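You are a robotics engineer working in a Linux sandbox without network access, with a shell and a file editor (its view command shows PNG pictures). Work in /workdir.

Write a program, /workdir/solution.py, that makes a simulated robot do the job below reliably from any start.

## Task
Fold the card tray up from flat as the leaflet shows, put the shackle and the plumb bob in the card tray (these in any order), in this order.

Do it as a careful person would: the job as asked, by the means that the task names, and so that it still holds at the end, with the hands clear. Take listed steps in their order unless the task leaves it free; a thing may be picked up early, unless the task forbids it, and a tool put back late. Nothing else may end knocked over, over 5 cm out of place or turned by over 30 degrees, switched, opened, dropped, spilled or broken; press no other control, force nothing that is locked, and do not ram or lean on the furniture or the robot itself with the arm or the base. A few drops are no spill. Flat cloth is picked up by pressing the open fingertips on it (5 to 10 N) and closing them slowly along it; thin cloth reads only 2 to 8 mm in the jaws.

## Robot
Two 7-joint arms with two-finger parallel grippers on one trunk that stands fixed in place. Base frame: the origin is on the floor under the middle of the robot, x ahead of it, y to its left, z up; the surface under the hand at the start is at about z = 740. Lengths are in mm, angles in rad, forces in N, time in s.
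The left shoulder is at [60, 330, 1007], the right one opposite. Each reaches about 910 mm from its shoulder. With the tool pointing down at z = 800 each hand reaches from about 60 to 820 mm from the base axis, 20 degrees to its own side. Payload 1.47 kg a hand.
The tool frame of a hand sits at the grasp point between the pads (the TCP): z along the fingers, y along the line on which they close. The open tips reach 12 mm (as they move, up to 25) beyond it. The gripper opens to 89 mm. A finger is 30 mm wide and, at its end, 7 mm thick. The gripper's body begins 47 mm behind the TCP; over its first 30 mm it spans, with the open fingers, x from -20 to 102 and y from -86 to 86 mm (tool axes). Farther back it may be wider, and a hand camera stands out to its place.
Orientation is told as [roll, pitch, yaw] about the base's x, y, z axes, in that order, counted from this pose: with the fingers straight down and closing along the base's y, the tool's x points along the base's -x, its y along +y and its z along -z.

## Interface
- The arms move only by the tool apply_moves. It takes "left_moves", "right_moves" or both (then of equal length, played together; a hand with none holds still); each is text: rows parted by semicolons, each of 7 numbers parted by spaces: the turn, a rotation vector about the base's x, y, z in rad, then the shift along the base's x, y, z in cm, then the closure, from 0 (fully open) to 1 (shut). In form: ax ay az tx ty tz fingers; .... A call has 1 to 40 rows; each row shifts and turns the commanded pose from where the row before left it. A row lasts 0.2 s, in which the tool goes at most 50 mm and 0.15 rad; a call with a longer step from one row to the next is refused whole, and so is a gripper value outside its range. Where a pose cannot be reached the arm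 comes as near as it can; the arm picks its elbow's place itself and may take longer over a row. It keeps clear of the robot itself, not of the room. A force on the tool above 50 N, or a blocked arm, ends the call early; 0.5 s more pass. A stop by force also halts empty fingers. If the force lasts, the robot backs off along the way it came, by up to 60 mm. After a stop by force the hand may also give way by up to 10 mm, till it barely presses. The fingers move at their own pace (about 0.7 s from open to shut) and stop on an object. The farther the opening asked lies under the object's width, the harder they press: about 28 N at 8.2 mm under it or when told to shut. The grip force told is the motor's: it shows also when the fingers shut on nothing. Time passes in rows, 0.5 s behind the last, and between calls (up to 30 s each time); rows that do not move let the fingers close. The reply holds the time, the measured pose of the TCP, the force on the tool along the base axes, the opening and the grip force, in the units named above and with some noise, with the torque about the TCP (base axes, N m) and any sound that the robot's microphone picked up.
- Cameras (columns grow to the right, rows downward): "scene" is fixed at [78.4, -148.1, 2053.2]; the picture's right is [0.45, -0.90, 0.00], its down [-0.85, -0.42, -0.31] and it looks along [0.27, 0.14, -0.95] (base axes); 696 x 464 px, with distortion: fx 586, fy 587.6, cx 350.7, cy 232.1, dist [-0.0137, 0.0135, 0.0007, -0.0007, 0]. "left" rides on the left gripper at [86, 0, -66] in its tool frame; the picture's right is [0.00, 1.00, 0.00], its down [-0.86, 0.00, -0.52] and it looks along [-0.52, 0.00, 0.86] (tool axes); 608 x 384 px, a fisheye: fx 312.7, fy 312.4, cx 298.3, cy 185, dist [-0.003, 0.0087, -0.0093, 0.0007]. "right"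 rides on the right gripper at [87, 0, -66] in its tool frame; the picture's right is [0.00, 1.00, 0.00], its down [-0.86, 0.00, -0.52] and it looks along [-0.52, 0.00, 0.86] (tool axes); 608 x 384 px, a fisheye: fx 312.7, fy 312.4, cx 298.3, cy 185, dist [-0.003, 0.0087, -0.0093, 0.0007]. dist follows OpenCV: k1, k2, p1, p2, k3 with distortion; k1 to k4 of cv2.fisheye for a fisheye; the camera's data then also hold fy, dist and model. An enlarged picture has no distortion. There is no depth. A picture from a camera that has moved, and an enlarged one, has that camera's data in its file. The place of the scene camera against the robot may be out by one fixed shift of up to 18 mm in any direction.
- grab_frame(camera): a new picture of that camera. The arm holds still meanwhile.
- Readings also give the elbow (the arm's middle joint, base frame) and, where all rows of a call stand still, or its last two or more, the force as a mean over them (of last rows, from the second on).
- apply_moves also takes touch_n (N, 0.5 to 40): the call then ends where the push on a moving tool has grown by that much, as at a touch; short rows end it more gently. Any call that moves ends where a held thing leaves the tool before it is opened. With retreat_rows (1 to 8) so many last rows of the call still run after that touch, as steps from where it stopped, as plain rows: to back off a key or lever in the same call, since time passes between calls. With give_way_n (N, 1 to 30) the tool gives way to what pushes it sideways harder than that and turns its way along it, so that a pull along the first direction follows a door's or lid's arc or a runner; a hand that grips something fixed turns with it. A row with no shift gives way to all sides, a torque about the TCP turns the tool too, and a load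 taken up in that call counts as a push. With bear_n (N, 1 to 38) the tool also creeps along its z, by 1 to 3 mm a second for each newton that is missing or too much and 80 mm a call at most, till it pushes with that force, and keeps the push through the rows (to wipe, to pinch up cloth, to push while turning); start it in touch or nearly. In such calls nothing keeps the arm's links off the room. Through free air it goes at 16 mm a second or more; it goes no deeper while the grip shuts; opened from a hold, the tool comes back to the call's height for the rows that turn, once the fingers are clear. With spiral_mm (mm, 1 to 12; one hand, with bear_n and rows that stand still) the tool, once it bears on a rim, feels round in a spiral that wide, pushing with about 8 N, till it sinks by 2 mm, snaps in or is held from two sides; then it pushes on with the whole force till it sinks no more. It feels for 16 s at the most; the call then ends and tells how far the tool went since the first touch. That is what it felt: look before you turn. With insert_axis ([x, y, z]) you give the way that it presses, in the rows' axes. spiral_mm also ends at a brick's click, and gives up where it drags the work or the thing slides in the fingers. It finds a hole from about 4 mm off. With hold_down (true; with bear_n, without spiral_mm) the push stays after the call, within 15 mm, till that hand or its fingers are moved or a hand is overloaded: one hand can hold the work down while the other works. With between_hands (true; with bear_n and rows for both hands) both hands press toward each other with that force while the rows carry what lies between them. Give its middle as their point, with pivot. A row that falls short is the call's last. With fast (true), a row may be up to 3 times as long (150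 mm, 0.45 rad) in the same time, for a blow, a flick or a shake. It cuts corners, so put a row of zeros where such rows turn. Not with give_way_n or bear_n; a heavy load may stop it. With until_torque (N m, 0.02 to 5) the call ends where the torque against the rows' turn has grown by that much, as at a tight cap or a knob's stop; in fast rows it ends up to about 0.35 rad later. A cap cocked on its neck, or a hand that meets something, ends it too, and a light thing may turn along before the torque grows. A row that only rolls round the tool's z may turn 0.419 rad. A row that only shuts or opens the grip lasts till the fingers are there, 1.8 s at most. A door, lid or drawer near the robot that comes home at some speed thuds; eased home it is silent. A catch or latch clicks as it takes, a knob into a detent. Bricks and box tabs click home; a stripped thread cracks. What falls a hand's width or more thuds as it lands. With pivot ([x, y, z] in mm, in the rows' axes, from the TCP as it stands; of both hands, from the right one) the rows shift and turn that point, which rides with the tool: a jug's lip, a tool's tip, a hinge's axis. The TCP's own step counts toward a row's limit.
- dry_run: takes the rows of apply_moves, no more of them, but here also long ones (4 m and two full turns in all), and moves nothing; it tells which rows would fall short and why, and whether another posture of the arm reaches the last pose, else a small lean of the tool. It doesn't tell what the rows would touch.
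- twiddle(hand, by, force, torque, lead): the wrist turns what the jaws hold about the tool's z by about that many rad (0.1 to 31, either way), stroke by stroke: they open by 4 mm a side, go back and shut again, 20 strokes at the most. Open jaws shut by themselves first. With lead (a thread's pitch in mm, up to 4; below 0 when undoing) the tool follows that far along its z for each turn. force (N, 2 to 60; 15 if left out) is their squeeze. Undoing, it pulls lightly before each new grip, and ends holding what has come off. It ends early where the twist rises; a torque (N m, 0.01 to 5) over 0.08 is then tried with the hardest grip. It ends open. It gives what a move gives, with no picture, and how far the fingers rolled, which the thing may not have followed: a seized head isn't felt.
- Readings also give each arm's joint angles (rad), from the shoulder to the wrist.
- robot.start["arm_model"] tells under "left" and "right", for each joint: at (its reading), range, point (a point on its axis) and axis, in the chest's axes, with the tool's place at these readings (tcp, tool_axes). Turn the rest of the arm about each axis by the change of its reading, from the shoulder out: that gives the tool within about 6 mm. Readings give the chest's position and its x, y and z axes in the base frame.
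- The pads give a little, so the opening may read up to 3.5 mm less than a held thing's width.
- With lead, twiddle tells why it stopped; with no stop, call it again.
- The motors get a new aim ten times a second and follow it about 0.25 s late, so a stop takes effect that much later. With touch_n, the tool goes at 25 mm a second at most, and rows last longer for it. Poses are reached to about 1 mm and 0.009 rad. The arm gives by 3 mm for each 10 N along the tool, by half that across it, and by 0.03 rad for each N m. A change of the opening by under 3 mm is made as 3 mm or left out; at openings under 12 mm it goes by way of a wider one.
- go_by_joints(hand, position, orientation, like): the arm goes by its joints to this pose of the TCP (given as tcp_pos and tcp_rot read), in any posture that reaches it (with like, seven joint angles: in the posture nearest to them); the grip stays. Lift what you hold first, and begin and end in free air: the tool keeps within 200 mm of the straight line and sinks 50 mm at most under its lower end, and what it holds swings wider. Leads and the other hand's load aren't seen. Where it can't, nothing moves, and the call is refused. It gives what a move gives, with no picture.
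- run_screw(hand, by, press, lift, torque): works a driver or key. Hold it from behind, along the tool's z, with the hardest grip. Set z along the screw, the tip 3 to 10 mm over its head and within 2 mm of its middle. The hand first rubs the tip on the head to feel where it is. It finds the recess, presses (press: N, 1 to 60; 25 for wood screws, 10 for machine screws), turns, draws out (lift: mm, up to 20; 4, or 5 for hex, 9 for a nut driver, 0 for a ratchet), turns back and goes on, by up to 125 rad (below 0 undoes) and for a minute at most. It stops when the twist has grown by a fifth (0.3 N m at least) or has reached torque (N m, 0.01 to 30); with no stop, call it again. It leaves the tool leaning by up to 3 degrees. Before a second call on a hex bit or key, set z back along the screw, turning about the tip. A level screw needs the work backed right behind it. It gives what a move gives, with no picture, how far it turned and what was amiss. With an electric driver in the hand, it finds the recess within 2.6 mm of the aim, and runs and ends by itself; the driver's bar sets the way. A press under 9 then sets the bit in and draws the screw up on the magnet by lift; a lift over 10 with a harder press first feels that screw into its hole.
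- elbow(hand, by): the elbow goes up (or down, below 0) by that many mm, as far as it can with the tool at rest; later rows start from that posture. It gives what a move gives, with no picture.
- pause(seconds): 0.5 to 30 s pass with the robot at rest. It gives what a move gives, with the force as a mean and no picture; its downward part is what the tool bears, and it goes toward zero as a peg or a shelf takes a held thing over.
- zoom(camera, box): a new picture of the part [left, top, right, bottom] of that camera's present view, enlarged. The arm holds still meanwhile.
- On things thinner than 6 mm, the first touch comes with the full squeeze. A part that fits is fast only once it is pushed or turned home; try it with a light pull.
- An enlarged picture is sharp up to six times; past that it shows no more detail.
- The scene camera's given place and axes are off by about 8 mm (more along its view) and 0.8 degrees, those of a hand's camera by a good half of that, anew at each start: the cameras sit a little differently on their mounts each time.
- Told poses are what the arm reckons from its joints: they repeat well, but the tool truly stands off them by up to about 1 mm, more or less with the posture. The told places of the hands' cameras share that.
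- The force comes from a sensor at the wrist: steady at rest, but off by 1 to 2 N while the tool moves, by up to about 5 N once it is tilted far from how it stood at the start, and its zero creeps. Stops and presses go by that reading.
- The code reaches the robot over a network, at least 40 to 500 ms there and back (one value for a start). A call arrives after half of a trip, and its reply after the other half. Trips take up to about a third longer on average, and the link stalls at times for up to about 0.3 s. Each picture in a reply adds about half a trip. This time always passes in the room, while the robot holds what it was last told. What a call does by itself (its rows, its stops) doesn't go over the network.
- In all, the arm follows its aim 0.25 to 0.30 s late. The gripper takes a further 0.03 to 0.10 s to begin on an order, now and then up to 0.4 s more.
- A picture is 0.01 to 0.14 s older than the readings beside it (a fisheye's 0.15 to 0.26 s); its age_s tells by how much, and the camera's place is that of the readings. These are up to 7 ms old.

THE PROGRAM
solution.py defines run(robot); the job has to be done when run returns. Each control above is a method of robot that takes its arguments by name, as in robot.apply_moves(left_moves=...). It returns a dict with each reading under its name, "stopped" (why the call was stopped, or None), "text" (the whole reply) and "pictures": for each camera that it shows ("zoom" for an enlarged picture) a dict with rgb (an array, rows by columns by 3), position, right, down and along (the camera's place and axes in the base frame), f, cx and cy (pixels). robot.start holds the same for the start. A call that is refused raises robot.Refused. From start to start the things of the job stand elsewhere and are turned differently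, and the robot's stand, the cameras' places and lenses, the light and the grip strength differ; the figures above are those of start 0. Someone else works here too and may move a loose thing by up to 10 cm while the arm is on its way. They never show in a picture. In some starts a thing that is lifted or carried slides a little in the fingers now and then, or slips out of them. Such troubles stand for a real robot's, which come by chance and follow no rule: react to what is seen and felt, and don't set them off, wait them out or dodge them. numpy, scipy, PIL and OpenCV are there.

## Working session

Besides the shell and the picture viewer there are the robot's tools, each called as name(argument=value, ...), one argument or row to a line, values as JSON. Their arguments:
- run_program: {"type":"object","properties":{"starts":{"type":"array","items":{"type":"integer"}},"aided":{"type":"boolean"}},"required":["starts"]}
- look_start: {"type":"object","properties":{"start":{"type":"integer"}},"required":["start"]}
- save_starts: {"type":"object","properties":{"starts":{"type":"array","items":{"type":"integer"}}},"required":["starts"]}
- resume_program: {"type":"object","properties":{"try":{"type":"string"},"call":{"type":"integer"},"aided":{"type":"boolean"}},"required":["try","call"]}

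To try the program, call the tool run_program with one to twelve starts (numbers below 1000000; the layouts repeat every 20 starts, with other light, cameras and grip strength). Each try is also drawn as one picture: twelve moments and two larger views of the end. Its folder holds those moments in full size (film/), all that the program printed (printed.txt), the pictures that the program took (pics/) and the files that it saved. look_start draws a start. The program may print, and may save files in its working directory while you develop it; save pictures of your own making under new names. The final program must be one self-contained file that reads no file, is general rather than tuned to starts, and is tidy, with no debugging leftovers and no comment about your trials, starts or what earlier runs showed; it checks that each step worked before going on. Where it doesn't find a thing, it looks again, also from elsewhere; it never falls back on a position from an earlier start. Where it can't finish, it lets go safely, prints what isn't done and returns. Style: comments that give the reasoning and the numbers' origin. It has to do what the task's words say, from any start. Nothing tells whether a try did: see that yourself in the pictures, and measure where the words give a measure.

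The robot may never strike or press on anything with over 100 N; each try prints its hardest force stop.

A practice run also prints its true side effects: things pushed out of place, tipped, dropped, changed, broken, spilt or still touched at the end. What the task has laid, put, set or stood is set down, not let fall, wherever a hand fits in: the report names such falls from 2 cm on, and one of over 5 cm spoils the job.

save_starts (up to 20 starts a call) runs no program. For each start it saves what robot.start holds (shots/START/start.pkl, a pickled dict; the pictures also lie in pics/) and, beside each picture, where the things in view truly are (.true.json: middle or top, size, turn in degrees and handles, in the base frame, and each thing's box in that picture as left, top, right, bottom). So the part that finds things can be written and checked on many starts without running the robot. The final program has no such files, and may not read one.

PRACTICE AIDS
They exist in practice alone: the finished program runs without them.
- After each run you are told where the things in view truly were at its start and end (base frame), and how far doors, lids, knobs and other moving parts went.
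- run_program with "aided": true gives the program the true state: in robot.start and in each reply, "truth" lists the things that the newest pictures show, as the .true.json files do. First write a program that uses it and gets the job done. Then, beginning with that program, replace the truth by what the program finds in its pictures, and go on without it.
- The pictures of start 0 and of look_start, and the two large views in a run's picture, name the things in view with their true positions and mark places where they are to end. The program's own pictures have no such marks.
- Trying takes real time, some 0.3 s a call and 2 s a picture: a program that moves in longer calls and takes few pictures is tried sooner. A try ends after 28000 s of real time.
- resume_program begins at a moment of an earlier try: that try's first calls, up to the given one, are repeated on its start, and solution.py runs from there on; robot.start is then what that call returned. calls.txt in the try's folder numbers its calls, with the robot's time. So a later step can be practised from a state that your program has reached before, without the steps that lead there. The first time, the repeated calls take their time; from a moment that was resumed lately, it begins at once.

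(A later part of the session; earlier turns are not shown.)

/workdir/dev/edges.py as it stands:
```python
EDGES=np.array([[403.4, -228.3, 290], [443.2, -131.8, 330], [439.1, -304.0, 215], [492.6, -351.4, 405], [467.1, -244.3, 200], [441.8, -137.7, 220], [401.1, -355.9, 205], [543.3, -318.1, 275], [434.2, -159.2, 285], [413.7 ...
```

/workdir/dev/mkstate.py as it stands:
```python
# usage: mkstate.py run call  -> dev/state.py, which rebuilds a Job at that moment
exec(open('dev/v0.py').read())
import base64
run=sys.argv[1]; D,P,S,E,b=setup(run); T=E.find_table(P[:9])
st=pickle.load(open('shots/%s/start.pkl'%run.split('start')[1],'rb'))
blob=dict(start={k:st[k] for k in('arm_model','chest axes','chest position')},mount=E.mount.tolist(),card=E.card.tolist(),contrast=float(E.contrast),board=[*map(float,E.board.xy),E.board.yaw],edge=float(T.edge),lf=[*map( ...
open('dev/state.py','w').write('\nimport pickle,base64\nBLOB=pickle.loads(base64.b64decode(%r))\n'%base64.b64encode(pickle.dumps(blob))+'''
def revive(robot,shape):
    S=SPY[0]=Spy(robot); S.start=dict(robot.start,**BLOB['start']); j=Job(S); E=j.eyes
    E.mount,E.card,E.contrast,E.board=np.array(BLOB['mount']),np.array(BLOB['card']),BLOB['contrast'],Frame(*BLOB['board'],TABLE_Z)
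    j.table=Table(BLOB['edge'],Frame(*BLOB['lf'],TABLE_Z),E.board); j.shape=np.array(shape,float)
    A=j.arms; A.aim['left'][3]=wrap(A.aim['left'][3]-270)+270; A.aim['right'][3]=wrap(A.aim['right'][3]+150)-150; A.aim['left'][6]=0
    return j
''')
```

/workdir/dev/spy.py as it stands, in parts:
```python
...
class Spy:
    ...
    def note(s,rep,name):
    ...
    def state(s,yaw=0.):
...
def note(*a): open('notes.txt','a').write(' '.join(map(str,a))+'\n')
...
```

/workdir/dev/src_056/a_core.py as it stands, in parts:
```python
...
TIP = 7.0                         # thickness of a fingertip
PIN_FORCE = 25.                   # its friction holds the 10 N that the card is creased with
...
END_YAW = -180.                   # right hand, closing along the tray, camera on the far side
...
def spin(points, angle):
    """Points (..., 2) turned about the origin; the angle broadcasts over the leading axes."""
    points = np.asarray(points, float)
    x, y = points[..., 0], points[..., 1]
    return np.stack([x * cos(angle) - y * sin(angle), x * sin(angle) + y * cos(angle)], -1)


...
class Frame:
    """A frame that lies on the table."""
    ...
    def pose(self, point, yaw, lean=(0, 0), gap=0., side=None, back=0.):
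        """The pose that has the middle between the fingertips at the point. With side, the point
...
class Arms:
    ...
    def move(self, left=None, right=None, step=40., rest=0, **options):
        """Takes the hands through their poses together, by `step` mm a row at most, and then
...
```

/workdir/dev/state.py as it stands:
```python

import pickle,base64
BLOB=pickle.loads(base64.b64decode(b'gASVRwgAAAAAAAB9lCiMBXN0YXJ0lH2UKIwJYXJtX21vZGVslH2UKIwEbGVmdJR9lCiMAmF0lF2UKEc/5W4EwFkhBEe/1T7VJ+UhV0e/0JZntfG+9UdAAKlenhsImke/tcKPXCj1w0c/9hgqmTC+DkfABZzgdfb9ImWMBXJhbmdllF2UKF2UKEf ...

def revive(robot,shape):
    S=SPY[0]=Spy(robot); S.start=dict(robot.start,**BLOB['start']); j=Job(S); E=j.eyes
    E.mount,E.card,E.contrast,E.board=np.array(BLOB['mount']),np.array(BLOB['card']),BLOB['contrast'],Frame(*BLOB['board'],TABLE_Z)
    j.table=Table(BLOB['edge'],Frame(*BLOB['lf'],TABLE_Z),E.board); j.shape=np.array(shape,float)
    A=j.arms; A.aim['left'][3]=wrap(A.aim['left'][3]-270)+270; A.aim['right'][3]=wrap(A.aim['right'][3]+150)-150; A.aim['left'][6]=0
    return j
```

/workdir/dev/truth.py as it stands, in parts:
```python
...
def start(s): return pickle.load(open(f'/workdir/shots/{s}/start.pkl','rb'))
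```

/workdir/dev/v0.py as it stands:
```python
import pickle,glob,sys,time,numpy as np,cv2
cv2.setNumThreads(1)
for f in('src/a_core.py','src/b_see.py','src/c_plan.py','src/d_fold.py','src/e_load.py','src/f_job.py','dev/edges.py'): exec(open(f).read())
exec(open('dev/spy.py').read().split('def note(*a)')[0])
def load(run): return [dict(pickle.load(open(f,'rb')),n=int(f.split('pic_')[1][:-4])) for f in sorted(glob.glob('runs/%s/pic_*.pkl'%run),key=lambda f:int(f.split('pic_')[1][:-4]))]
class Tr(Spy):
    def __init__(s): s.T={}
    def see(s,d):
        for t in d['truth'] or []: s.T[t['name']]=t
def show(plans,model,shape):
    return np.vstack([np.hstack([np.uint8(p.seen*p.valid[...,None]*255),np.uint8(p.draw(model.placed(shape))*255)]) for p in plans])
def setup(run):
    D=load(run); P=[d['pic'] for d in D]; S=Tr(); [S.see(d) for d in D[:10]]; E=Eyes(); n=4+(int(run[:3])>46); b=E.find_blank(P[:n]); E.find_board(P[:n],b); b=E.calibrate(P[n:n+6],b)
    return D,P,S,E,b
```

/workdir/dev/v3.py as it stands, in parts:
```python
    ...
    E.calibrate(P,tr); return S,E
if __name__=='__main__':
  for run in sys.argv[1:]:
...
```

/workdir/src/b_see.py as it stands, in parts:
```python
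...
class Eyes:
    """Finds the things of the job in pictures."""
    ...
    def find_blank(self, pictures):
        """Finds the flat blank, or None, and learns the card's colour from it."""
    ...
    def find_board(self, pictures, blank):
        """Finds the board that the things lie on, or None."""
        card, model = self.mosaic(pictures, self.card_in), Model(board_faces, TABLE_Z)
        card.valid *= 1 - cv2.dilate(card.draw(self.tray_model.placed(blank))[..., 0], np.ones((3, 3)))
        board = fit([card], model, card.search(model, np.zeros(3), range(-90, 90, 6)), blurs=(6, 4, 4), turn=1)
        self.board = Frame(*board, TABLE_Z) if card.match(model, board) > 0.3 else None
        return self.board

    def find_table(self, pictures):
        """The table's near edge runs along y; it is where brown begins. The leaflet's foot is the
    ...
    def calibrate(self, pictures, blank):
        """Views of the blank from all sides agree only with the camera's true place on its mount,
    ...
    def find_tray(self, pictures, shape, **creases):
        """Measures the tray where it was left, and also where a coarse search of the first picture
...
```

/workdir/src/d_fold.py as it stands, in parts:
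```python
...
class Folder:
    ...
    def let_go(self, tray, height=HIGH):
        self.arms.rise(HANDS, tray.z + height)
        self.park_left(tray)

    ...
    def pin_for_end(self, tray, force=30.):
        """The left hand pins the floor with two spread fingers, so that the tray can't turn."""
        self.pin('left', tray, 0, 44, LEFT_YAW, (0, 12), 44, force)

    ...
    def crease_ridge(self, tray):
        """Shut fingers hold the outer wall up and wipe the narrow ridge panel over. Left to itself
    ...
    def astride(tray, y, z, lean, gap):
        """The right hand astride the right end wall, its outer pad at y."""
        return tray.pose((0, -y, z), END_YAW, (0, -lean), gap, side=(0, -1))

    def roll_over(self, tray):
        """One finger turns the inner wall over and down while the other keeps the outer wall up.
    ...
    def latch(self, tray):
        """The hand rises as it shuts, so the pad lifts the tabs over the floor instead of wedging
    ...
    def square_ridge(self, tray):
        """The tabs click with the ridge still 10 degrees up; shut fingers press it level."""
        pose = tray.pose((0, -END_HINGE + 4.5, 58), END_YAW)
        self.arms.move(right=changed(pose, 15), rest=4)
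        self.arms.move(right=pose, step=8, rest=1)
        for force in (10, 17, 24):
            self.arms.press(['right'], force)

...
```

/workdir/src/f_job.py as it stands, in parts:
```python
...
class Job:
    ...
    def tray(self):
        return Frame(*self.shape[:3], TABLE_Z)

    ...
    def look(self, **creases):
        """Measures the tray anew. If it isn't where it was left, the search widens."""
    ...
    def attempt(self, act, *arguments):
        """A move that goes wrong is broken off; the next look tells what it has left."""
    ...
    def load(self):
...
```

```bash
cd /workdir && cat runs/067_start204/pics/009_right.json; echo; python3 - <<'E'
import pickle
st=pickle.load(open('shots/204/start.pkl','rb')); p=st['pictures']['right']; print({k:(v if k!='rgb' else v.shape) for k,v in p.items()})
E
grep -c grab runs/067_start204/calls.txt; grep grab runs/067_start204/calls.txt | awk '{printf "%s ", $1}'; echo; for r in 212 200; do grep grab runs/067_start$r/calls.txt | awk '{printf "%s ", $1}'; echo; done
```

```text
{"position": [519.8, -159.9, 1169.3], "right": [-0.0009, -1.0, 0.0006], "down": [-0.9978, 0.0009, -0.067], "along": [0.067, -0.0006, -0.9978], "f": 312.7, "cx": 298.3, "cy": 185.0, "fy": 312.4, "dist": [-0.003, 0.0087, -0.0093, 0.0007], "model": "fisheye", "age_s": 0.225}
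{'position': array([ 330.3, -201.3, 1086.5]), 'right': array([ 2.0e-04,  1.0e+00, -1.2e-03]), 'down': array([8.566e-01, 4.000e-04, 5.161e-01]), 'along': array([ 0.5161, -0.0012, -0.8566]), 'f': 312.7, 'cx': 298.3, 'cy': 185.0, 'fy': 312.4, 'dist': array([-0.003 ,  0.0087, -0.0093,  0.0007]), 'model': 'fisheye', 'age_s': 0.226, 'rgb': (384, 608, 3)}
43
7 10 13 16 19 22 25 28 31 34 37 40 43 59 62 87 90 107 110 129 132 151 154 176 179 211 214 249 252 265 268 290 293 324 327 354 357 378 381 404 407 447 450 
7 10 13 16 19 22 25 28 31 34 37 40 43 59 62 88 91 108 111 131 134 155 158 170 173 193 196 215 218 240 243 275 278 316 319 332 335 357 360 391 394 433 436 439 443 449 457 460 463 467 473 481 484 
7 10 13 16 19 22 25 28 31 34 37 40 43 59 62 78 81 108 111 129 132 152 155 173 176 198 201 232 235 273 276 290 293 316 319 351 354 373 376 414 417 420 424 430 438 441 444 448 454 462 465 
```

```bash
cd /workdir && cat > dev/mkstate2.py <<'E'
# usage: mkstate2.py run -> dev/state.py from the png/json pictures of a run without the spy
exec(open('dev/v0.py').read())
import base64,json
from PIL import Image
def pics(run):
    P=[]
    for f in sorted(glob.glob('runs/%s/pics/*_right.json'%run))[1:]:
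        d=json.load(open(f)); d={k:(np.array(v) if isinstance(v,list) else v) for k,v in d.items()}
        d['rgb']=np.array(Image.open(f[:-4]+'png').convert('RGB')); P.append(d)
    calls=[int(l.split()[0]) for l in open('runs/%s/calls.txt'%run) if 'grab' in l]
    return P,calls
if __name__=='__main__':
    run=sys.argv[1]; P,calls=pics(run); E=Eyes(); b=E.find_blank(P[:5]); E.find_board(P[:5],b); b=E.calibrate(P[5:11],b); T=E.find_table(P[:9])
    st=pickle.load(open('shots/%s/start.pkl'%run.split('start')[1],'rb'))
    blob=dict(start={k:st[k] for k in('arm_model','chest axes','chest position')},mount=E.mount.tolist(),card=E.card.tolist(),contrast=float(E.contrast),board=[*map(float,E.board.xy),E.board.yaw],edge=float(T.edge),lf=[*map(float,T.leaflet.xy),T.leaflet.yaw])
    old=open('dev/mkstate.py').read(); tail=old[old.index("def revive"):old.rindex("''')")]
    open('dev/state.py','w').write('\nimport pickle,base64\nBLOB=pickle.loads(base64.b64decode(%r))\n'%base64.b64encode(pickle.dumps(blob))+tail)
    pickle.dump((E.mount,E.card,E.contrast,blob['board']),open('dev/eyes.pkl','wb'))
    np.set_printoptions(precision=1,suppress=True,linewidth=200)
    print(blob['mount'],blob['edge'],blob['lf'],blob['board'])
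    if len(sys.argv)>2:
        shape=np.array(eval(sys.argv[2]),float)
        for c in map(int,sys.argv[3:]):
            i=calls.index(c); shape,q=E.find_tray(P[i-1:i+1],shape,flap=True); print(c,shape,q)
E
python3 dev/mkstate2.py 067_start204 "[392,150,0,89,89,88,88,88,88,47,14,27,89,91,88]" 327 357 381 407 450
```

```text
[-1.5090131143768684, -1.5299760906433002, -6.526621741871639, 0.0846827696313006, -0.32390094155272264, -0.3075980271797271] 239.0 [566.0129000016068, 147.51207248448634, 5.0] [507.5130876030976, -174.2532675089354, 20.87830291094834]
327 [389.1 154.5   0.4  89.   89.   88.   88.   88.   88.   45.1   7.4  36.7  89.   91.   88. ] 0.7815763
357 [389.3 153.9   0.9  89.   89.   88.   88.   88.   88.   52.9  51.6  36.6  89.   91.   88. ] 0.81421465
381 [390.1 154.6   1.   89.   89.   88.   88.   88.   88.   53.5  48.1  37.5  89.   91.   88. ] 0.80711883
407 [391.1 155.3   1.   89.   89.   88.   88.   88.   88.   53.5  48.9  33.3  89.   91.   88. ] 0.7983869
450 [391.4 155.5   0.7  89.   89.   88.   88.   88.   88.   54.6  58.9  57.6  89.   91.   88. ] 0.8253714
```

```bash
cd /workdir && cat > dev/trace.py <<'E'

def trace(j, on=True):
    S=SPY[0]; old=S.note
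    def nt(rep,name):
        r=old(rep,name)
        if 'left_tcp_pos' in rep and name=='apply_moves' and 'card tray' in S.T and getattr(S,'on',on):
            st=S.state(j.shape[2]); A=j.arms
            f=lambda h:I(rep.get(h+'_mean force',rep[h+'_force']))
            T=Frame(*st[:3],740); loc=lambda h:I([*spin(np.array(rep[h+'_tcp_pos'][:2])-T.xy,-T.yaw),rep[h+'_tcp_pos'][2]-740])
            note(S.n,'@%.1f,%.1f,%.1f'%tuple(st[:3]),'W',I(st[3:5]),'E',I(st[5:7]),'F',I(st[9:12]),'| L',loc('left'),'f',f('left'),'g%.1f'%rep['left_finger_gap'],'| R',loc('right'),'f',f('right'),'g%.1f'%rep['right_finger_gap'],(rep['stopped'] or '')[:32],'CLICK'*('click' in rep['text']))
        return r
    S.note=nt
E
cat > dev/r5.py <<'E'

def run(robot):
    j=revive(robot,[389.1,154.5,0.4,89,89,88,88,88,88,45.1,7.4,36.7,89,91,88]); trace(j); F=j.folder
    def close():
        F.pin_for_end(j.tray, PIN_FORCE); note('ridge'); F.crease_ridge(j.tray); note('roll'); F.roll_over(j.tray); note('latch'); F.latch(j.tray)
        if j.arms.clicks: note('square'); F.square_ridge(j.tray)
        F.let_go(j.tray)
    for i in range(3):
        j.attempt(close); j.look(flap=True)
        if j.arms.clicks: break
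    print(open('notes.txt').read())
E
./mkd dev/state.py dev/trace.py dev/r5.py
```

```text
(no output)
```

resume_program(
  try="067_start204",
  call=327,
  aided=true,
)

```text
start 204: the program ran to its end; ended at 727 s after 41 calls; force stops 0; side effects: none; picture: runs/069_start204/film.png
truly, at the start (base frame, mm): card tray middle [434.0, 123.0, 741.0], turned 94.0 degrees; shackle middle [490.0, -125.0, 759.0], turned 20.0 degrees; card tray inside top [430.0, 123.0, 743.0], turned 94.0 degrees; plumb bob middle [529.0, -227.0, 761.0], turned 100.0 degrees; card tray right outer wall middle [426.0, 236.0, 741.0], turned to 0.0 degrees (shut 90.0, open 0.0); card tray right wall top middle [424.0, 263.0, 741.0], turned to -0.0 degrees (shut 90.0, open 0.0); card tray right inner wall middle [422.0, 290.0, 741.0], turned to -0.0 degrees (shut 90.0, open 0.0); card tray right front ear middle [505.0, 238.0, 741.0], turned to -0.0 degrees (shut 90.0, open 0.0); card tray right back ear middle [347.0, 227.0, 741.0], turned to -0.0 degrees (shut 90.0, open 0.0); leaflet middle [654.0, 265.0, 873.0], turned -85.0 degrees; card tray front wall middle [515.0, 129.0, 741.0], turned to -0.0 degrees (shut 90.0, open 0.0); goods board middle [509.0, -175.0, 744.0], turned 20.0 degrees; card tray back wall middle [354.0, 118.0, 741.0], turned to -0.0 degrees (shut 90.0, open 0.0); card tray left inner wall middle [446.0, -43.0, 741.0], turned to -0.0 degrees (shut 90.0, open 0.0); card tray left wall top middle [444.0, -16.0, 741.0], turned to -0.0 degrees (shut 90.0, open 0.0); card tray left outer wall middle [442.0, 11.0, 741.0], turned to 0.0 degrees (shut 90.0, open 0.0)
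truly, at the end (base frame, mm): card tray middle [389.0, 153.0, 741.0], turned -90.0 degrees; shackle middle [490.0, -125.0, 759.0], turned 20.0 degrees; card tray inside top [393.0, 153.0, 743.0], turned -90.0 degrees; plumb bob middle [529.0, -227.0, 761.0], turned 100.0 degrees; card tray right wall top middle [389.0, 67.0, 789.0], turned to 92.4 degrees (shut 90.0, open 0.0); card tray right back ear middle [421.0, 67.0, 764.0], turned to 89.5 degrees (shut 90.0, open 0.0); card tray right outer wall middle [389.0, 64.0, 766.0], turned to 89.4 degrees (shut 90.0, open 0.0); card tray right inner wall middle [389.0, 71.0, 766.0], turned to 86.8 degrees (shut 90.0, open 0.0); card tray right front ear middle [357.0, 67.0, 764.0], turned to 89.5 degrees (shut 90.0, open 0.0); card tray back wall middle [446.0, 153.0, 766.0], turned to 89.4 degrees (shut 90.0, open 0.0); card tray front wall middle [332.0, 152.0, 766.0], turned to 89.4 degrees (shut 90.0, open 0.0); card tray left wall top middle [389.0, 238.0, 789.0], turned to 90.8 degrees (shut 90.0, open 0.0); card tray left inner wall middle [389.0, 234.0, 766.0], turned to 88.4 degrees (shut 90.0, open 0.0); card tray left back ear middle [421.0, 238.0, 764.0], turned to 89.5 degrees (shut 90.0, open 0.0); card tray left outer wall middle [389.0, 241.0, 766.0], turned to 89.4 degrees (shut 90.0, open 0.0); card tray left front ear middle [356.0, 238.0, 764.0], turned to 89.5 degrees (shut 90.0, open 0.0)
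truly, parts that move: card tray right outer wall turns from 90 (shut) to 0 (open) degrees: 0 at the start, -0.1 to 91.2 on the way, 89.4 at the end; card tray right wall top turns from 90 (shut) to 0 (open) degrees: -0 at the start, -0 to 98.3 on the way, 92.4 at the end; card tray right inner wall turns from 90 (shut) to 0 (open) degrees: -0 at the start, -0 to 109.4 on the way, 86.8 at the end; card tray right front ear turns from 90 (shut) to 0 (open) degrees: -0 at the start, -75.9 to 158.8 on the way, 89.5 at the end; card tray right back ear turns from 90 (shut) to 0 (open) degrees: -0 at the start, -76.5 to 156.4 on the way, 89.5 at the end; card tray front wall turns from 90 (shut) to 0 (open) degrees: -0 at the start, -0 to 159.9 on the way, 89.4 at the end; card tray back wall turns from 90 (shut) to 0 (open) degrees: -0 at the start, -0 to 159.9 on the way, 89.4 at the end; card tray left inner wall turns from 90 (shut) to 0 (open) degrees: -0 at the start, -0 to 109.7 on the way, 88.4 at the end
,0 g25.5  
14 @390.0,154.0,-0.2 W 89,89 E 89,89 F 89,92,69 | L -0,50,29 f -3,0,23 g43.7 | R 0,-79,39 f 0,5,-1 g21.7 stopped in row 5 (right hand): t 
15 @390.0,154.0,-0.2 W 89,89 E 89,89 F 89,92,69 | L -0,50,28 f -1,0,3 g43.7 | R 0,-79,39 f 1,-1,0 g22.0  
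16 @390.0,154.0,-0.2 W 89,89 E 89,89 F 88,85,79 | L -0,49,29 f -1,-1,5 g43.7 | R -0,-81,44 f 1,2,-1 g19.8  
17 @390.0,153.0,-0.2 W 89,89 E 89,89 F 89,76,94 | L -0,50,30 f -2,-2,6 g44.1 | R -0,-82,47 f 1,3,-1 g16.0  
18 @390.0,153.0,-0.2 W 89,89 E 90,90 F 90,70,107 | L 0,50,30 f -2,-2,7 g44.1 | R 0,-83,51 f 0,3,-1 g11.8  
19 @389.0,152.0,-0.2 W 89,89 E 90,90 F 90,70,108 | L 1,51,30 f -2,-3,7 g44.1 | R 1,-83,51 f 2,5,-3 g11.0  
20 @389.0,152.0,-0.0 W 89,89 E 90,90 F 90,71,109 | L 1,52,29 f -1,-1,3 g43.7 | R 0,-85,41 f 1,-0,-0 g9.5  
21 @389.0,152.0,-0.0 W 89,89 E 90,90 F 90,71,109 | L 1,52,28 f -0,-0,3 g43.7 | R 1,-85,40 f -1,-2,5 g9.5  
22 @389.0,153.0,0.2 W 89,89 E 90,90 F 90,74,106 | L 1,51,28 f -0,0,3 g43.7 | R 1,-85,39 f -3,-5,12 g9.5  
23 @389.0,153.0,0.2 W 89,89 E 90,90 F 90,80,100 | L 1,51,28 f 0,0,2 g43.7 | R 1,-85,38 f -3,-6,16 g9.5  CLICK
24 @389.0,153.0,-0.0 W 89,89 E 90,90 F 90,80,100 | L 1,51,29 f -1,-0,4 g43.7 | R 1,-85,39 f 1,0,-0 g9.5  
25 @389.0,153.0,-0.0 W 89,89 E 90,90 F 90,80,99 | L 1,51,28 f -1,-0,3 g43.7 | R 0,-85,40 f 0,-0,1 g33.4  
26 @389.0,153.0,-0.0 W 89,89 E 90,90 F 90,80,99 | L 1,51,28 f -1,-0,3 g43.7 | R -0,-86,100 f -0,-1,1 g33.4  
square
27 @389.0,153.0,-0.0 W 89,89 E 90,90 F 90,80,99 | L 1,51,28 f -1,-0,3 g43.7 | R 1,-83,98 f -0,-0,1 g0.0  
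28 @389.0,153.0,-0.0 W 89,89 E 90,90 F 90,80,99 | L 1,51,28 f -0,-0,3 g43.7 | R 2,-83,83 f -0,-0,1 g0.0  
29 @389.0,153.0,-0.0 W 89,89 E 90,90 F 91,80,99 | L 1,51,28 f -0,-0,3 g43.7 | R 1,-82,76 f -1,-1,5 g0.0  
30 @389.0,153.0,-0.0 W 89,89 E 90,90 F 91,87,94 | L 1,51,28 f 0,-0,2 g43.7 | R 2,-82,75 f -5,-5,15 g0.0  
31 @389.0,153.0,-0.0 W 89,89 E 90,90 F 91,94,87 | L 1,51,28 f 0,-0,2 g43.7 | R 2,-81,74 f -6,-7,21 g0.0  
32 @389.0,153.0,-0.0 W 89,89 E 90,90 F 91,94,87 | L 1,51,28 f 0,0,2 g43.7 | R 2,-81,74 f -6,-8,23 g0.0  
33 @389.0,153.0,-0.0 W 89,89 E 90,90 F 89,92,87 | L 0,52,149 f -0,-0,0 g43.7 | R 1,-83,138 f -0,-1,1 g0.0  
34 @389.0,153.0,-0.0 W 89,89 E 90,90 F 89,92,87 | L -29,302,229 f -0,0,-0 g0.0 | R 1,-83,138 f -0,-0,1 g0.0  
35 @389.0,153.0,0.0 W 89,89 E 90,90 F 89,92,87 | L -29,301,229 f -0,-0,-1 g0.0 | R 1,-83,150 f -0,-0,0 g88.9  
41 look @389,152,1 W89,89 E88,88 F91,71,84 | err [-0.4 -0.9  0.8] W89,89 E90,90 F89,92,87
```

```bash
cd /workdir && head -20 runs/069_start204/notes.txt; sed -n '/=== 14 /,/=== 16 /p' runs/069_start204/log.txt | cut -c1-400; grep -h "Broken" runs/05[56]*/printed.txt runs/06[67]*/printed.txt | cut -c1-100
```

```text
1 @389.0,155.0,-0.0 W 89,89 E 87,88 F 47,12,28 | L -1,48,93 f 0,-0,-1 g44.5 | R 33,-100,194 f -0,-0,1 g88.9  
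2 @389.0,155.0,-0.0 W 89,89 E 87,88 F 47,12,28 | L -0,49,33 f 0,0,-0 g44.5 | R 33,-100,194 f -0,-0,0 g88.9  
3 @389.0,155.0,-0.2 W 89,89 E 87,88 F 47,12,28 | L 1,49,28 f -2,1,9 g45.6 | R 33,-100,194 f -0,-0,1 g88.9  
4 @389.0,155.0,-0.2 W 89,89 E 87,88 F 47,12,28 | L 1,49,28 f -5,1,25 g46.0 | R 33,-100,194 f -0,-0,1 g88.9  
5 @389.0,155.0,-0.2 W 89,89 E 87,88 F 47,12,28 | L 1,49,28 f -3,-0,25 g46.0 | R 33,-100,194 f -0,-0,1 g88.9  
ridge
6 @390.0,155.0,-0.2 W 89,89 E 87,88 F 47,12,28 | L -1,49,28 f -3,1,23 g45.6 | R 1,-177,130 f -0,-0,0 g0.0  
7 @390.0,155.0,-0.2 W 89,89 E 87,88 F 47,12,28 | L -1,49,28 f -3,0,23 g45.6 | R 0,-167,59 f -0,-0,1 g0.0  
8 @390.0,156.0,-0.0 W 89,89 E 105,105 F 91,75,28 | L -1,48,28 f -2,1,22 g45.6 | R 1,-88,76 f -3,-9,14 g0.0  
9 @390.0,156.0,-0.0 W 89,89 E 87,88 F 50,38,28 | L -1,48,28 f -3,1,23 g45.6 | R 0,-169,93 f -0,0,1 g0.0  
roll
10 @390.0,156.0,-0.0 W 89,89 E 87,88 F 50,38,28 | L -1,48,28 f -2,1,23 g45.6 | R 1,-190,84 f -0,-0,0 g47.9  
11 @390.0,156.0,-0.0 W 89,89 E 89,89 F 81,58,39 | L -1,48,28 f -2,0,22 g45.6 | R 1,-84,71 f -0,-0,1 g47.9  
12 @390.0,156.0,-0.0 W 89,89 E 89,89 F 89,98,57 | L -1,48,28 f -2,1,23 g45.6 | R 1,-78,36 f 0,1,2 g28.1  
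latch
13 @390.0,156.0,-0.0 W 89,89 E 89,89 F 89,98,60 | L -1,48,28 f -3,1,23 g45.6 | R 0,-79,36 f 1,3,0 g25.5  
14 @390.0,154.0,-0.2 W 89,89 E 89,89 F 89,92,69 | L -0,50,29 f -3,0,23 g43.7 | R 0,-79,39 f 0,5,-1 g21.7 stopped in row 5 (right hand): t 
15 @390.0,154.0,-0.2 W 89,89 E 89,89 F 89,92,69 | L -0,50,28 f -1,0,3 g43.7 | R 0,-79,39 f 1,-1,0 g22.0  
16 @390.0,154.0,-0.2 W 89,89 E 89,89 F 88,85,79 | L -0,49,29 f -1,-1,5 g43.7 | R -0,-81,44 f 1,2,-1 g19.8  
17 @390.0,153.0,-0.2 W 89,89 E 89,89 F 89,76,94 | L -0,50,30 f -2,-2,6 g44.1 | R -0,-82,47 f 1,3,-1 g16.0  
=== 14 apply_moves
t: 687.7
left_tcp_pos: [389.7, 204.2, 768.6]
left_tcp_rot: [0.0, -0.199, -1.567]
left_force: [-1.0, 0.7, 3.6]
left_mean force: [-2.72, 0.18, 22.96]
left_ft_torque: [0.01, 0.08, -0.02]
left_finger_gap: 43.7
left_grip_force: 0.2
left_joint angles: [-0.023, 0.042, 0.351, 2.704, 0.492, 0.377, 1.445]
left_elbow: [122.0, 312.9, 1297.9]
right_tcp_pos: [389.8, 74.7, 778.8]
right_tcp_rot: [-0.007, 0.0, 3.141]
right_force: [0.7, -0.9, 0.9]
right_mean force: [0.42, 5.44, -0.84]
right_ft_torque: [0.15, 0.05, -0.01]
right_finger_gap: 21.7
right_grip_force: 2.7
right_joint angles: [1.087, 0.454, -0.208, 2.037, 0.155, 0.66, 0.777]
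right_elbow: [150.9, -180.1, 1247.9]
right joints allow a turn about the tool's z of: [2.793, -4.538]
chest position: [0.1, 0.1, 1007.1]
chest axes: [[1.0, 0.0, 0.0], [0.0, 1.0, 0.0], [0.0, 0.0, 1.0]]
stopped in row 5 (right hand): the held thing left the tool; the commanded pose is now the measured one
=== 15 apply_moves
t: 689.0
left_tcp_pos: [389.8, 204.2, 768.5]
left_tcp_rot: [0.0, -0.201, -1.567]
left_force: [-1.2, 0.5, 3.3]
left_mean force: [-1.14, 0.37, 3.29]
left_ft_torque: [0.02, 0.02, 0.01]
left_finger_gap: 43.7
left_grip_force: 0.3
left_joint angles: [-0.023, 0.042, 0.351, 2.704, 0.497, 0.375, 1.44]
left_elbow: [122.0, 312.9, 1297.9]
right_tcp_pos: [389.8, 74.8, 779.0]
right_tcp_rot: [-0.002, 0.003, -3.135]
right_force: [0.6, -0.7, 0.3]
right_mean force: [0.61, -0.81, 0.47]
right_ft_torque: [0.17, 0.02, -0.08]
right_finger_gap: 22.0
right_grip_force: 2.5
right_joint angles: [1.091, 0.456, -0.211, 2.033, 0.147, 0.663, 0.778]
right_elbow: [151.2, -180.0, 1247.0]
right joints allow a turn about the tool's z of: [2.793, -4.538]
chest position: [-0.0, 0.1, 1007.1]
chest axes: [[1.0, 0.0, 0.0001], [0.0, 1.0, 0.0], [-0.0001, 0.0, 1.0]]
=== 16 apply_moves
Broken off: stopped in row 18 (right hand): the force on the tool passed its limit at 50 N (the read
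Broken off: stopped in row 19 (left hand): the force on the tool passed its limit at 50 N (the readi
Broken off: stopped in row 18 (right hand): the force on the tool passed its limit at 50 N (the read
Broken off: stopped in row 20 (left hand): the force on the tool passed its limit at 50 N (the readi
Broken off: stopped in row 20 (left hand): the force on the tool passed its limit at 50 N (the readi
Broken off: stopped in row 5 (left hand): the force on the tool passed its limit at 50 N (the readin
Broken off: stopped in row 20 (left hand): the force on the tool passed its limit at 50 N (the readi
Broken off: stopped in row 20 (left hand): the force on the tool passed its limit at 50 N (the readi
Broken off: stopped in row 18 (left hand): the force on the tool passed its limit at 50 N (the readi
Broken off: stopped in row 5 (left hand): the force on the tool passed its limit at 50 N (the readin
Broken off: stopped in row 7 (right hand): the force on the tool passed its limit at 59 N (the readi
Broken off: stopped in row 7 (right hand): the force on the tool passed its limit at 55 N (the readi
Broken off: stopped in row 3 (left hand): the force on the tool passed its limit at 50 N (the readin
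Broken off: stopped in row 2 (left hand): the force on the tool passed its limit at 50 N (the readin
```

```bash
cd /workdir && cat > dev/r5.py <<'E'

def run(robot):
    j=revive(robot,[389.3,153.9,0.9,89,89,88,88,88,88,52.9,51.6,36.6,89,91,88]); trace(j); F=j.folder; A=j.arms; tray=j.tray
    def inner(y, z, lean): return tray.pose((0, -y, z), END_YAW, (0, -lean), 48, side=(0, 1), back=TIP)
    try:
        F.pin_for_end(j.tray, 15); note('ridge'); F.crease_ridge(j.tray); note('roll')
        A.move(right=inner(150, 80, 30), rest=2)
        for at in ((115, 80, 30), (90, 82, 30), (68, 78, 30), (55, 70, 26), (47, 57, 15)): A.move(right=inner(*at), step=8)
        robot.grab_frame(camera='left')
        for at in ((97, 37, 8, 43), (92, 27, 4, 35), (91, 10, 0, 28)): A.move(right=F.astride(tray,*at), step=5)
    except Failed as e: note(e)
    print(open('notes.txt').read())
E
./mkd dev/state.py dev/trace.py dev/r5.py; awk 'NR>=135 && NR<=175 || NR>=316 && NR<=335' runs/067_start212/calls.txt | tr '\n' ';'
```

```text
135 301.8 s apply_moves;136 305.1 s apply_moves;137 307.1 s apply_moves;138 308.7 s apply_moves;139 310.7 s apply_moves;140 312.4 s apply_moves;141 314.0 s apply_moves;142 318.9 s apply_moves;143 320.3 s apply_moves;144 322.0 s apply_moves;145 324.0 s apply_moves;146 325.9 s apply_moves;147 327.6 s apply_moves;148 330.0 s apply_moves;149 331.4 s apply_moves;150 333.7 s apply_moves;151 336.6 s apply_moves;152 338.6 s apply_moves;153 341.2 s go_by_joints;154 342.7 s pause;155 343.1 s grab_frame;156 345.0 s go_by_joints;157 346.4 s pause;158 346.8 s grab_frame;159 353.3 s apply_moves;160 355.6 s apply_moves;161 358.0 s apply_moves;162 359.3 s apply_moves;163 365.6 s apply_moves;164 367.3 s apply_moves;165 369.2 s apply_moves;166 371.4 s apply_moves;167 372.9 s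 apply_moves;168 376.2 s go_by_joints;169 377.6 s pause;170 378.0 s grab_frame;171 379.9 s go_by_joints;172 381.4 s pause;173 381.7 s grab_frame;174 387.6 s apply_moves;175 390.9 s apply_moves;316 702.8 s grab_frame;317 704.7 s go_by_joints;318 706.1 s pause;319 706.5 s grab_frame;320 710.6 s apply_moves;321 713.4 s apply_moves;322 715.3 s apply_moves;323 717.4 s apply_moves;324 718.8 s apply_moves;325 725.1 s apply_moves;326 726.8 s apply_moves;327 729.0 s apply_moves;328 731.1 s apply_moves;329 732.6 s apply_moves;330 737.5 s go_by_joints;331 738.9 s pause;332 739.3 s grab_frame;333 741.2 s go_by_joints;334 742.5 s pause;335 742.9 s grab_frame;
```

resume_program(
  try="067_start204",
  call=357,
  aided=true,
)

```text
start 204: the program ran to its end; ended at 745 s after 19 calls; force stops 2, the hardest at 56 N; side effects: card tray is still touched; card tray right inner is still touched; picture: runs/070_start204/film.png
truly, at the start (base frame, mm): card tray middle [434.0, 123.0, 741.0], turned 94.0 degrees; shackle middle [490.0, -125.0, 759.0], turned 20.0 degrees; card tray inside top [430.0, 123.0, 743.0], turned 94.0 degrees; plumb bob middle [529.0, -227.0, 761.0], turned 100.0 degrees; card tray right outer wall middle [426.0, 236.0, 741.0], turned to 0.0 degrees (shut 90.0, open 0.0); card tray right wall top middle [424.0, 263.0, 741.0], turned to -0.0 degrees (shut 90.0, open 0.0); card tray right inner wall middle [422.0, 290.0, 741.0], turned to -0.0 degrees (shut 90.0, open 0.0); card tray right front ear middle [505.0, 238.0, 741.0], turned to -0.0 degrees (shut 90.0, open 0.0); card tray right back ear middle [347.0, 227.0, 741.0], turned to -0.0 degrees (shut 90.0, open 0.0); leaflet middle [654.0, 265.0, 873.0], turned -85.0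 degrees; card tray front wall middle [515.0, 129.0, 741.0], turned to -0.0 degrees (shut 90.0, open 0.0); goods board middle [509.0, -175.0, 744.0], turned 20.0 degrees; card tray back wall middle [354.0, 118.0, 741.0], turned to -0.0 degrees (shut 90.0, open 0.0); card tray left inner wall middle [446.0, -43.0, 741.0], turned to -0.0 degrees (shut 90.0, open 0.0); card tray left wall top middle [444.0, -16.0, 741.0], turned to -0.0 degrees (shut 90.0, open 0.0); card tray left outer wall middle [442.0, 11.0, 741.0], turned to 0.0 degrees (shut 90.0, open 0.0)
truly, at the end (base frame, mm): card tray middle [391.0, 157.0, 741.0], turned -90.0 degrees; shackle middle [490.0, -125.0, 759.0], turned 20.0 degrees; card tray inside top [395.0, 157.0, 743.0], turned -90.0 degrees; plumb bob middle [529.0, -227.0, 761.0], turned 100.0 degrees; card tray right inner wall middle [391.0, 70.0, 789.0], turned to -2.0 degrees (shut 90.0, open 0.0); card tray left inner wall middle [391.0, 239.0, 766.0], turned to 88.4 degrees (shut 90.0, open 0.0); card tray left outer wall middle [391.0, 246.0, 766.0], turned to 89.4 degrees (shut 90.0, open 0.0); card tray left wall top middle [391.0, 242.0, 789.0], turned to 90.8 degrees (shut 90.0, open 0.0); card tray right wall top middle [392.0, 44.0, 781.0], turned to 110.3 degrees (shut 90.0, open 0.0); card tray left back ear middle [423.0, 242.0, 765.0], turned to 89.5 degrees (shut 90.0, open 0.0); card tray right outer wall middle [391.0, 55.0, 761.0], turned to 53.9 degrees (shut 90.0, open 0.0); card tray right back ear middle [424.0, 71.0, 765.0], turned to 87.6 degrees (shut 90.0, open 0.0); card tray right front ear middle [359.0, 72.0, 765.0], turned to 89.2 degrees (shut 90.0, open 0.0); card tray front wall middle [334.0,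 157.0, 766.0], turned to 88.7 degrees (shut 90.0, open 0.0); card tray back wall middle [448.0, 157.0, 766.0], turned to 88.6 degrees (shut 90.0, open 0.0); leaflet middle [654.0, 265.0, 873.0], turned -85.0 degrees
truly, parts that move: card tray right outer wall turns from 90 (shut) to 0 (open) degrees: 0 at the start, 0 to 91.1 on the way, 53.9 at the end; card tray right wall top turns from 90 (shut) to 0 (open) degrees: -0 at the start, -0 to 127.2 on the way, 110.3 at the end; card tray right inner wall turns from 90 (shut) to 0 (open) degrees: -0 at the start, -27.5 to 64.9 on the way, -2 at the end; card tray right front ear turns from 90 (shut) to 0 (open) degrees: -0 at the start, -0 to 102.7 on the way, 89.2 at the end; card tray right back ear turns from 90 (shut) to 0 (open) degrees: -0 at the start, -0 to 102.5 on the way, 87.6 at the end; card tray front wall turns from 90 (shut) to 0 (open) degrees: -0 at the start, -0 to 88.7 on the way, 88.7 at the end; card tray back wall turns from 90 (shut) to 0 (open) degrees: -0 at the start, -0 to 88.6 on the way, 88.6 at the end; card tray left inner wall turns from 90 (shut) to 0 (open) degrees: -0 at the start, -0 to 88.4 on the way, 88.4 at the end
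1 @389.0,155.0,0.2 W 89,89 E 87,88 F 51,54,33 | L -1,48,93 f 0,-0,-1 g43.7 | R 33,-100,194 f -0,-0,0 g88.9  
2 @389.0,155.0,0.2 W 89,89 E 87,88 F 51,54,33 | L -1,48,32 f 0,0,-0 g43.7 | R 33,-100,194 f 0,-0,0 g88.9  
3 @389.0,155.0,0.2 W 89,89 E 87,88 F 51,54,33 | L 0,48,28 f -3,0,9 g45.2 | R 33,-100,194 f -0,-0,0 g88.9  
4 @389.0,155.0,0.2 W 89,89 E 87,88 F 51,54,33 | L 0,48,28 f -5,-1,20 g45.6 | R 33,-100,194 f -0,-0,0 g88.9  
5 @389.0,155.0,0.2 W 89,89 E 87,88 F 51,54,33 | L -1,48,28 f -2,1,14 g44.8 | R 33,-100,194 f -0,-0,0 g88.9  
ridge
6 @389.0,155.0,0.2 W 89,89 E 87,88 F 51,54,33 | L -1,48,28 f -2,1,14 g44.8 | R 2,-178,130 f 0,-0,0 g0.0  
7 @389.0,155.0,0.2 W 89,89 E 87,88 F 51,54,33 | L -1,48,28 f -2,1,14 g44.8 | R 3,-168,60 f 0,0,0 g0.0  
8 @389.0,155.0,0.2 W 89,89 E 89,89 F 87,92,33 | L -1,48,28 f -2,1,14 g44.8 | R 2,-84,75 f -2,-1,10 g0.0  
9 @389.0,155.0,0.2 W 89,89 E 87,88 F 51,54,33 | L -1,48,28 f -2,1,14 g44.8 | R 3,-169,94 f -0,0,1 g0.0  
roll
10 @389.0,155.0,0.2 W 89,89 E 87,88 F 51,54,33 | L -1,48,28 f -2,1,14 g44.8 | R 2,-189,85 f -0,-0,0 g47.9  
11 @390.0,155.0,0.2 W 89,89 E 87,88 F 51,54,33 | L -2,48,28 f -2,1,14 g44.8 | R 1,-154,85 f -0,-0,0 g47.9  
12 @390.0,155.0,0.2 W 89,89 E 87,88 F 51,54,33 | L -2,48,28 f -2,1,14 g44.8 | R 1,-129,86 f -0,-0,0 g47.9  
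13 @390.0,155.0,0.2 W 89,89 E 87,88 F 51,54,33 | L -2,48,28 f -2,1,14 g44.8 | R 1,-107,83 f 0,-0,0 g47.9  
14 @390.0,155.0,0.2 W 89,89 E 87,88 F 54,81,33 | L -2,48,28 f -2,1,14 g44.8 | R 1,-95,80 f -1,-3,5 g48.3  
15 @390.0,155.0,0.2 W 89,89 E 89,88 F 58,88,26 | L -2,48,28 f -1,1,14 g44.8 | R 1,-85,77 f -3,-6,11 g49.0  
16 @390.0,155.0,0.2 W 89,89 E 93,93 F 60,98,12 | L -2,48,28 f -1,1,13 g44.8 | R 1,-81,74 f -6,-9,20 g45.2  
17 @390.0,155.0,0.2 W 89,89 E 102,102 F 63,127,-28 | L -2,48,28 f -1,2,13 g44.8 | R 1,-80,70 f -11,-16,35 g38.4  
18 @391.0,157.0,-0.0 W 89,89 E 88,90 F 54,110,-2 | L -2,47,28 f -0,1,2 g44.1 | R 2,-81,72 f -1,-3,5 g30.0 stopped in row 3 (right hand): t 
stopped in row 3 (right hand): the force on the tool passed its limit at 56 N (the readings are from after the stop); the commanded pose is now the measured one
```

```bash
cd /workdir && cat > dev/r6.py <<'E'

def roll2(F,tray,split=False):
    A=F.arms
    A.move(right=F.astride(tray,175,55,30,48),rest=2)
    path=((150,38,30,48),(125,38,30,48),(110,38,30,48),(100,38,30,48),(95,38,26,48),(94,37,16,46),(93,33,8,42),(92,27,4,35),(91,10,0,28))
    if split:
        for at in path: A.move(right=F.astride(tray,*at),step=6)
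    else: A.move(right=[F.astride(tray,*at) for at in path],step=6,rest=1)
def run(robot):
    j=revive(robot,SHAPE); trace(j); F=j.folder
    def close():
        F.pin_for_end(j.tray, 15); note('ridge'); F.crease_ridge(j.tray); note('roll'); roll2(F,j.tray,True); note('latch'); F.latch(j.tray)
        if j.arms.clicks: note('square'); F.square_ridge(j.tray)
        F.let_go(j.tray)
    j.attempt(close); j.look(flap=True)
    print(''.join(open('notes.txt').readlines()[3:]))
E
echo "SHAPE=[389.3,153.9,0.9,89,89,88,88,88,88,52.9,51.6,36.6,89,91,88]" > dev/shape.py
./mkd dev/state.py dev/trace.py dev/shape.py dev/r6.py; python3 - <<'E'
L=[l.split() for l in open('/workdir/runs/067_start212/calls.txt')]
t=0;o=''
for l in L:
    if l[3]=='grab_frame': o+=' G%s\n'%l[0]
    elif l[3]=='apply_moves': o+=' %.1f'%(float(l[1])-t)
    t=float(l[1])
print(o.replace('\n G',' G'))
E
```

```text
 1.8 2.0 G7 G10 G13 G16 G19 G22 G25 G28 G31 G34 G37 G40 G43
 7.7 5.3 1.8 1.8 1.2 2.0 1.1 1.6 6.1 1.3 2.1 6.0 1.5 G59 G62
 6.0 2.1 1.5 2.2 1.9 1.7 1.8 3.1 1.8 1.8 2.1 2.0 1.7 1.8 1.7 2.4 2.7 4.5 3.3 1.9 2.3 2.9 1.4 G88 G91
 6.6 3.3 1.8 1.5 1.9 1.9 1.8 4.5 3.8 3.3 1.4 2.3 2.9 1.8 G108 G111
 6.8 2.0 1.6 2.1 2.0 1.7 1.8 3.5 1.5 5.0 8.9 8.1 3.6 1.7 2.4 2.9 1.4 G131 G134
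 6.7 3.3 2.0 1.6 2.0 1.7 1.6 4.9 1.4 1.7 2.0 1.9 1.7 2.4 1.4 2.3 2.9 2.0 G155 G158
 6.5 2.3 2.4 1.3 6.3 1.7 1.9 2.2 1.5 G170 G173
 5.9 3.3 2.0 1.6 2.0 1.8 1.5 4.9 1.3 2.0 1.9 1.9 2.3 1.3 2.4 2.9 2.0 G193 G196
 6.0 3.4 1.7 1.5 1.9 1.9 1.8 1.6 4.9 8.9 8.1 3.6 1.3 2.3 3.0 1.4 G215 G218
 5.0 1.6 2.1 2.2 1.7 1.7 2.4 1.5 6.9 3.3 2.3 1.5 6.8 3.4 1.6 1.4 1.9 2.8 2.0 G240 G243
 5.2 1.8 1.5 2.2 1.7 1.8 1.7 2.4 1.7 1.9 2.1 1.9 1.8 1.7 2.4 1.7 1.3 1.3 1.6 1.5 1.5 2.8 7.1 4.4 1.7 1.3 1.9 2.7 1.7 G275 G278
 5.2 1.8 1.5 1.9 1.7 2.3 1.4 5.6 3.4 1.6 4.1 2.9 1.7 2.0 1.8 1.9 1.9 2.0 1.9 2.5 1.8 1.8 1.7 1.6 1.9 2.1 2.0 1.5 1.5 1.5 1.6 1.1 2.4 2.7 1.3 G316 G319
 4.1 2.8 1.9 2.1 1.4 6.3 1.7 2.2 2.1 1.5 G332 G335
 4.9 1.7 1.5 2.1 2.0 2.0 2.3 1.6 6.9 3.3 2.4 1.5 6.8 3.3 1.4 1.5 1.9 2.7 1.9 G357 G360
 5.1 1.9 2.1 2.1 1.8 2.4 2.5 1.9 2.1 1.9 1.7 1.8 1.8 2.1 1.7 1.4 1.4 1.5 1.5 1.6 2.5 7.1 4.1 1.8 1.4 2.7 3.0 1.7 G391 G394
 5.2 1.8 1.5 1.9 1.8 1.7 2.3 1.5 5.7 3.3 1.6 4.2 2.9 1.7 2.0 2.4 1.7 1.9 2.5 2.0 2.6 1.7 1.7 1.8 1.5 1.9 2.2 1.9 1.5 1.6 1.5 1.6 1.2 2.3 2.7 1.4 G433 G436 G439
 1.8 G443
 2.1 3.3 2.4 2.2 6.5 G449
 2.6 5.4 2.0 2.4 1.5 G457 G460 G463
 1.9 G467
 2.2 3.4 2.3 2.2 7.3 G473
 2.7 5.4 2.0 2.3 1.7 G481 G484
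```

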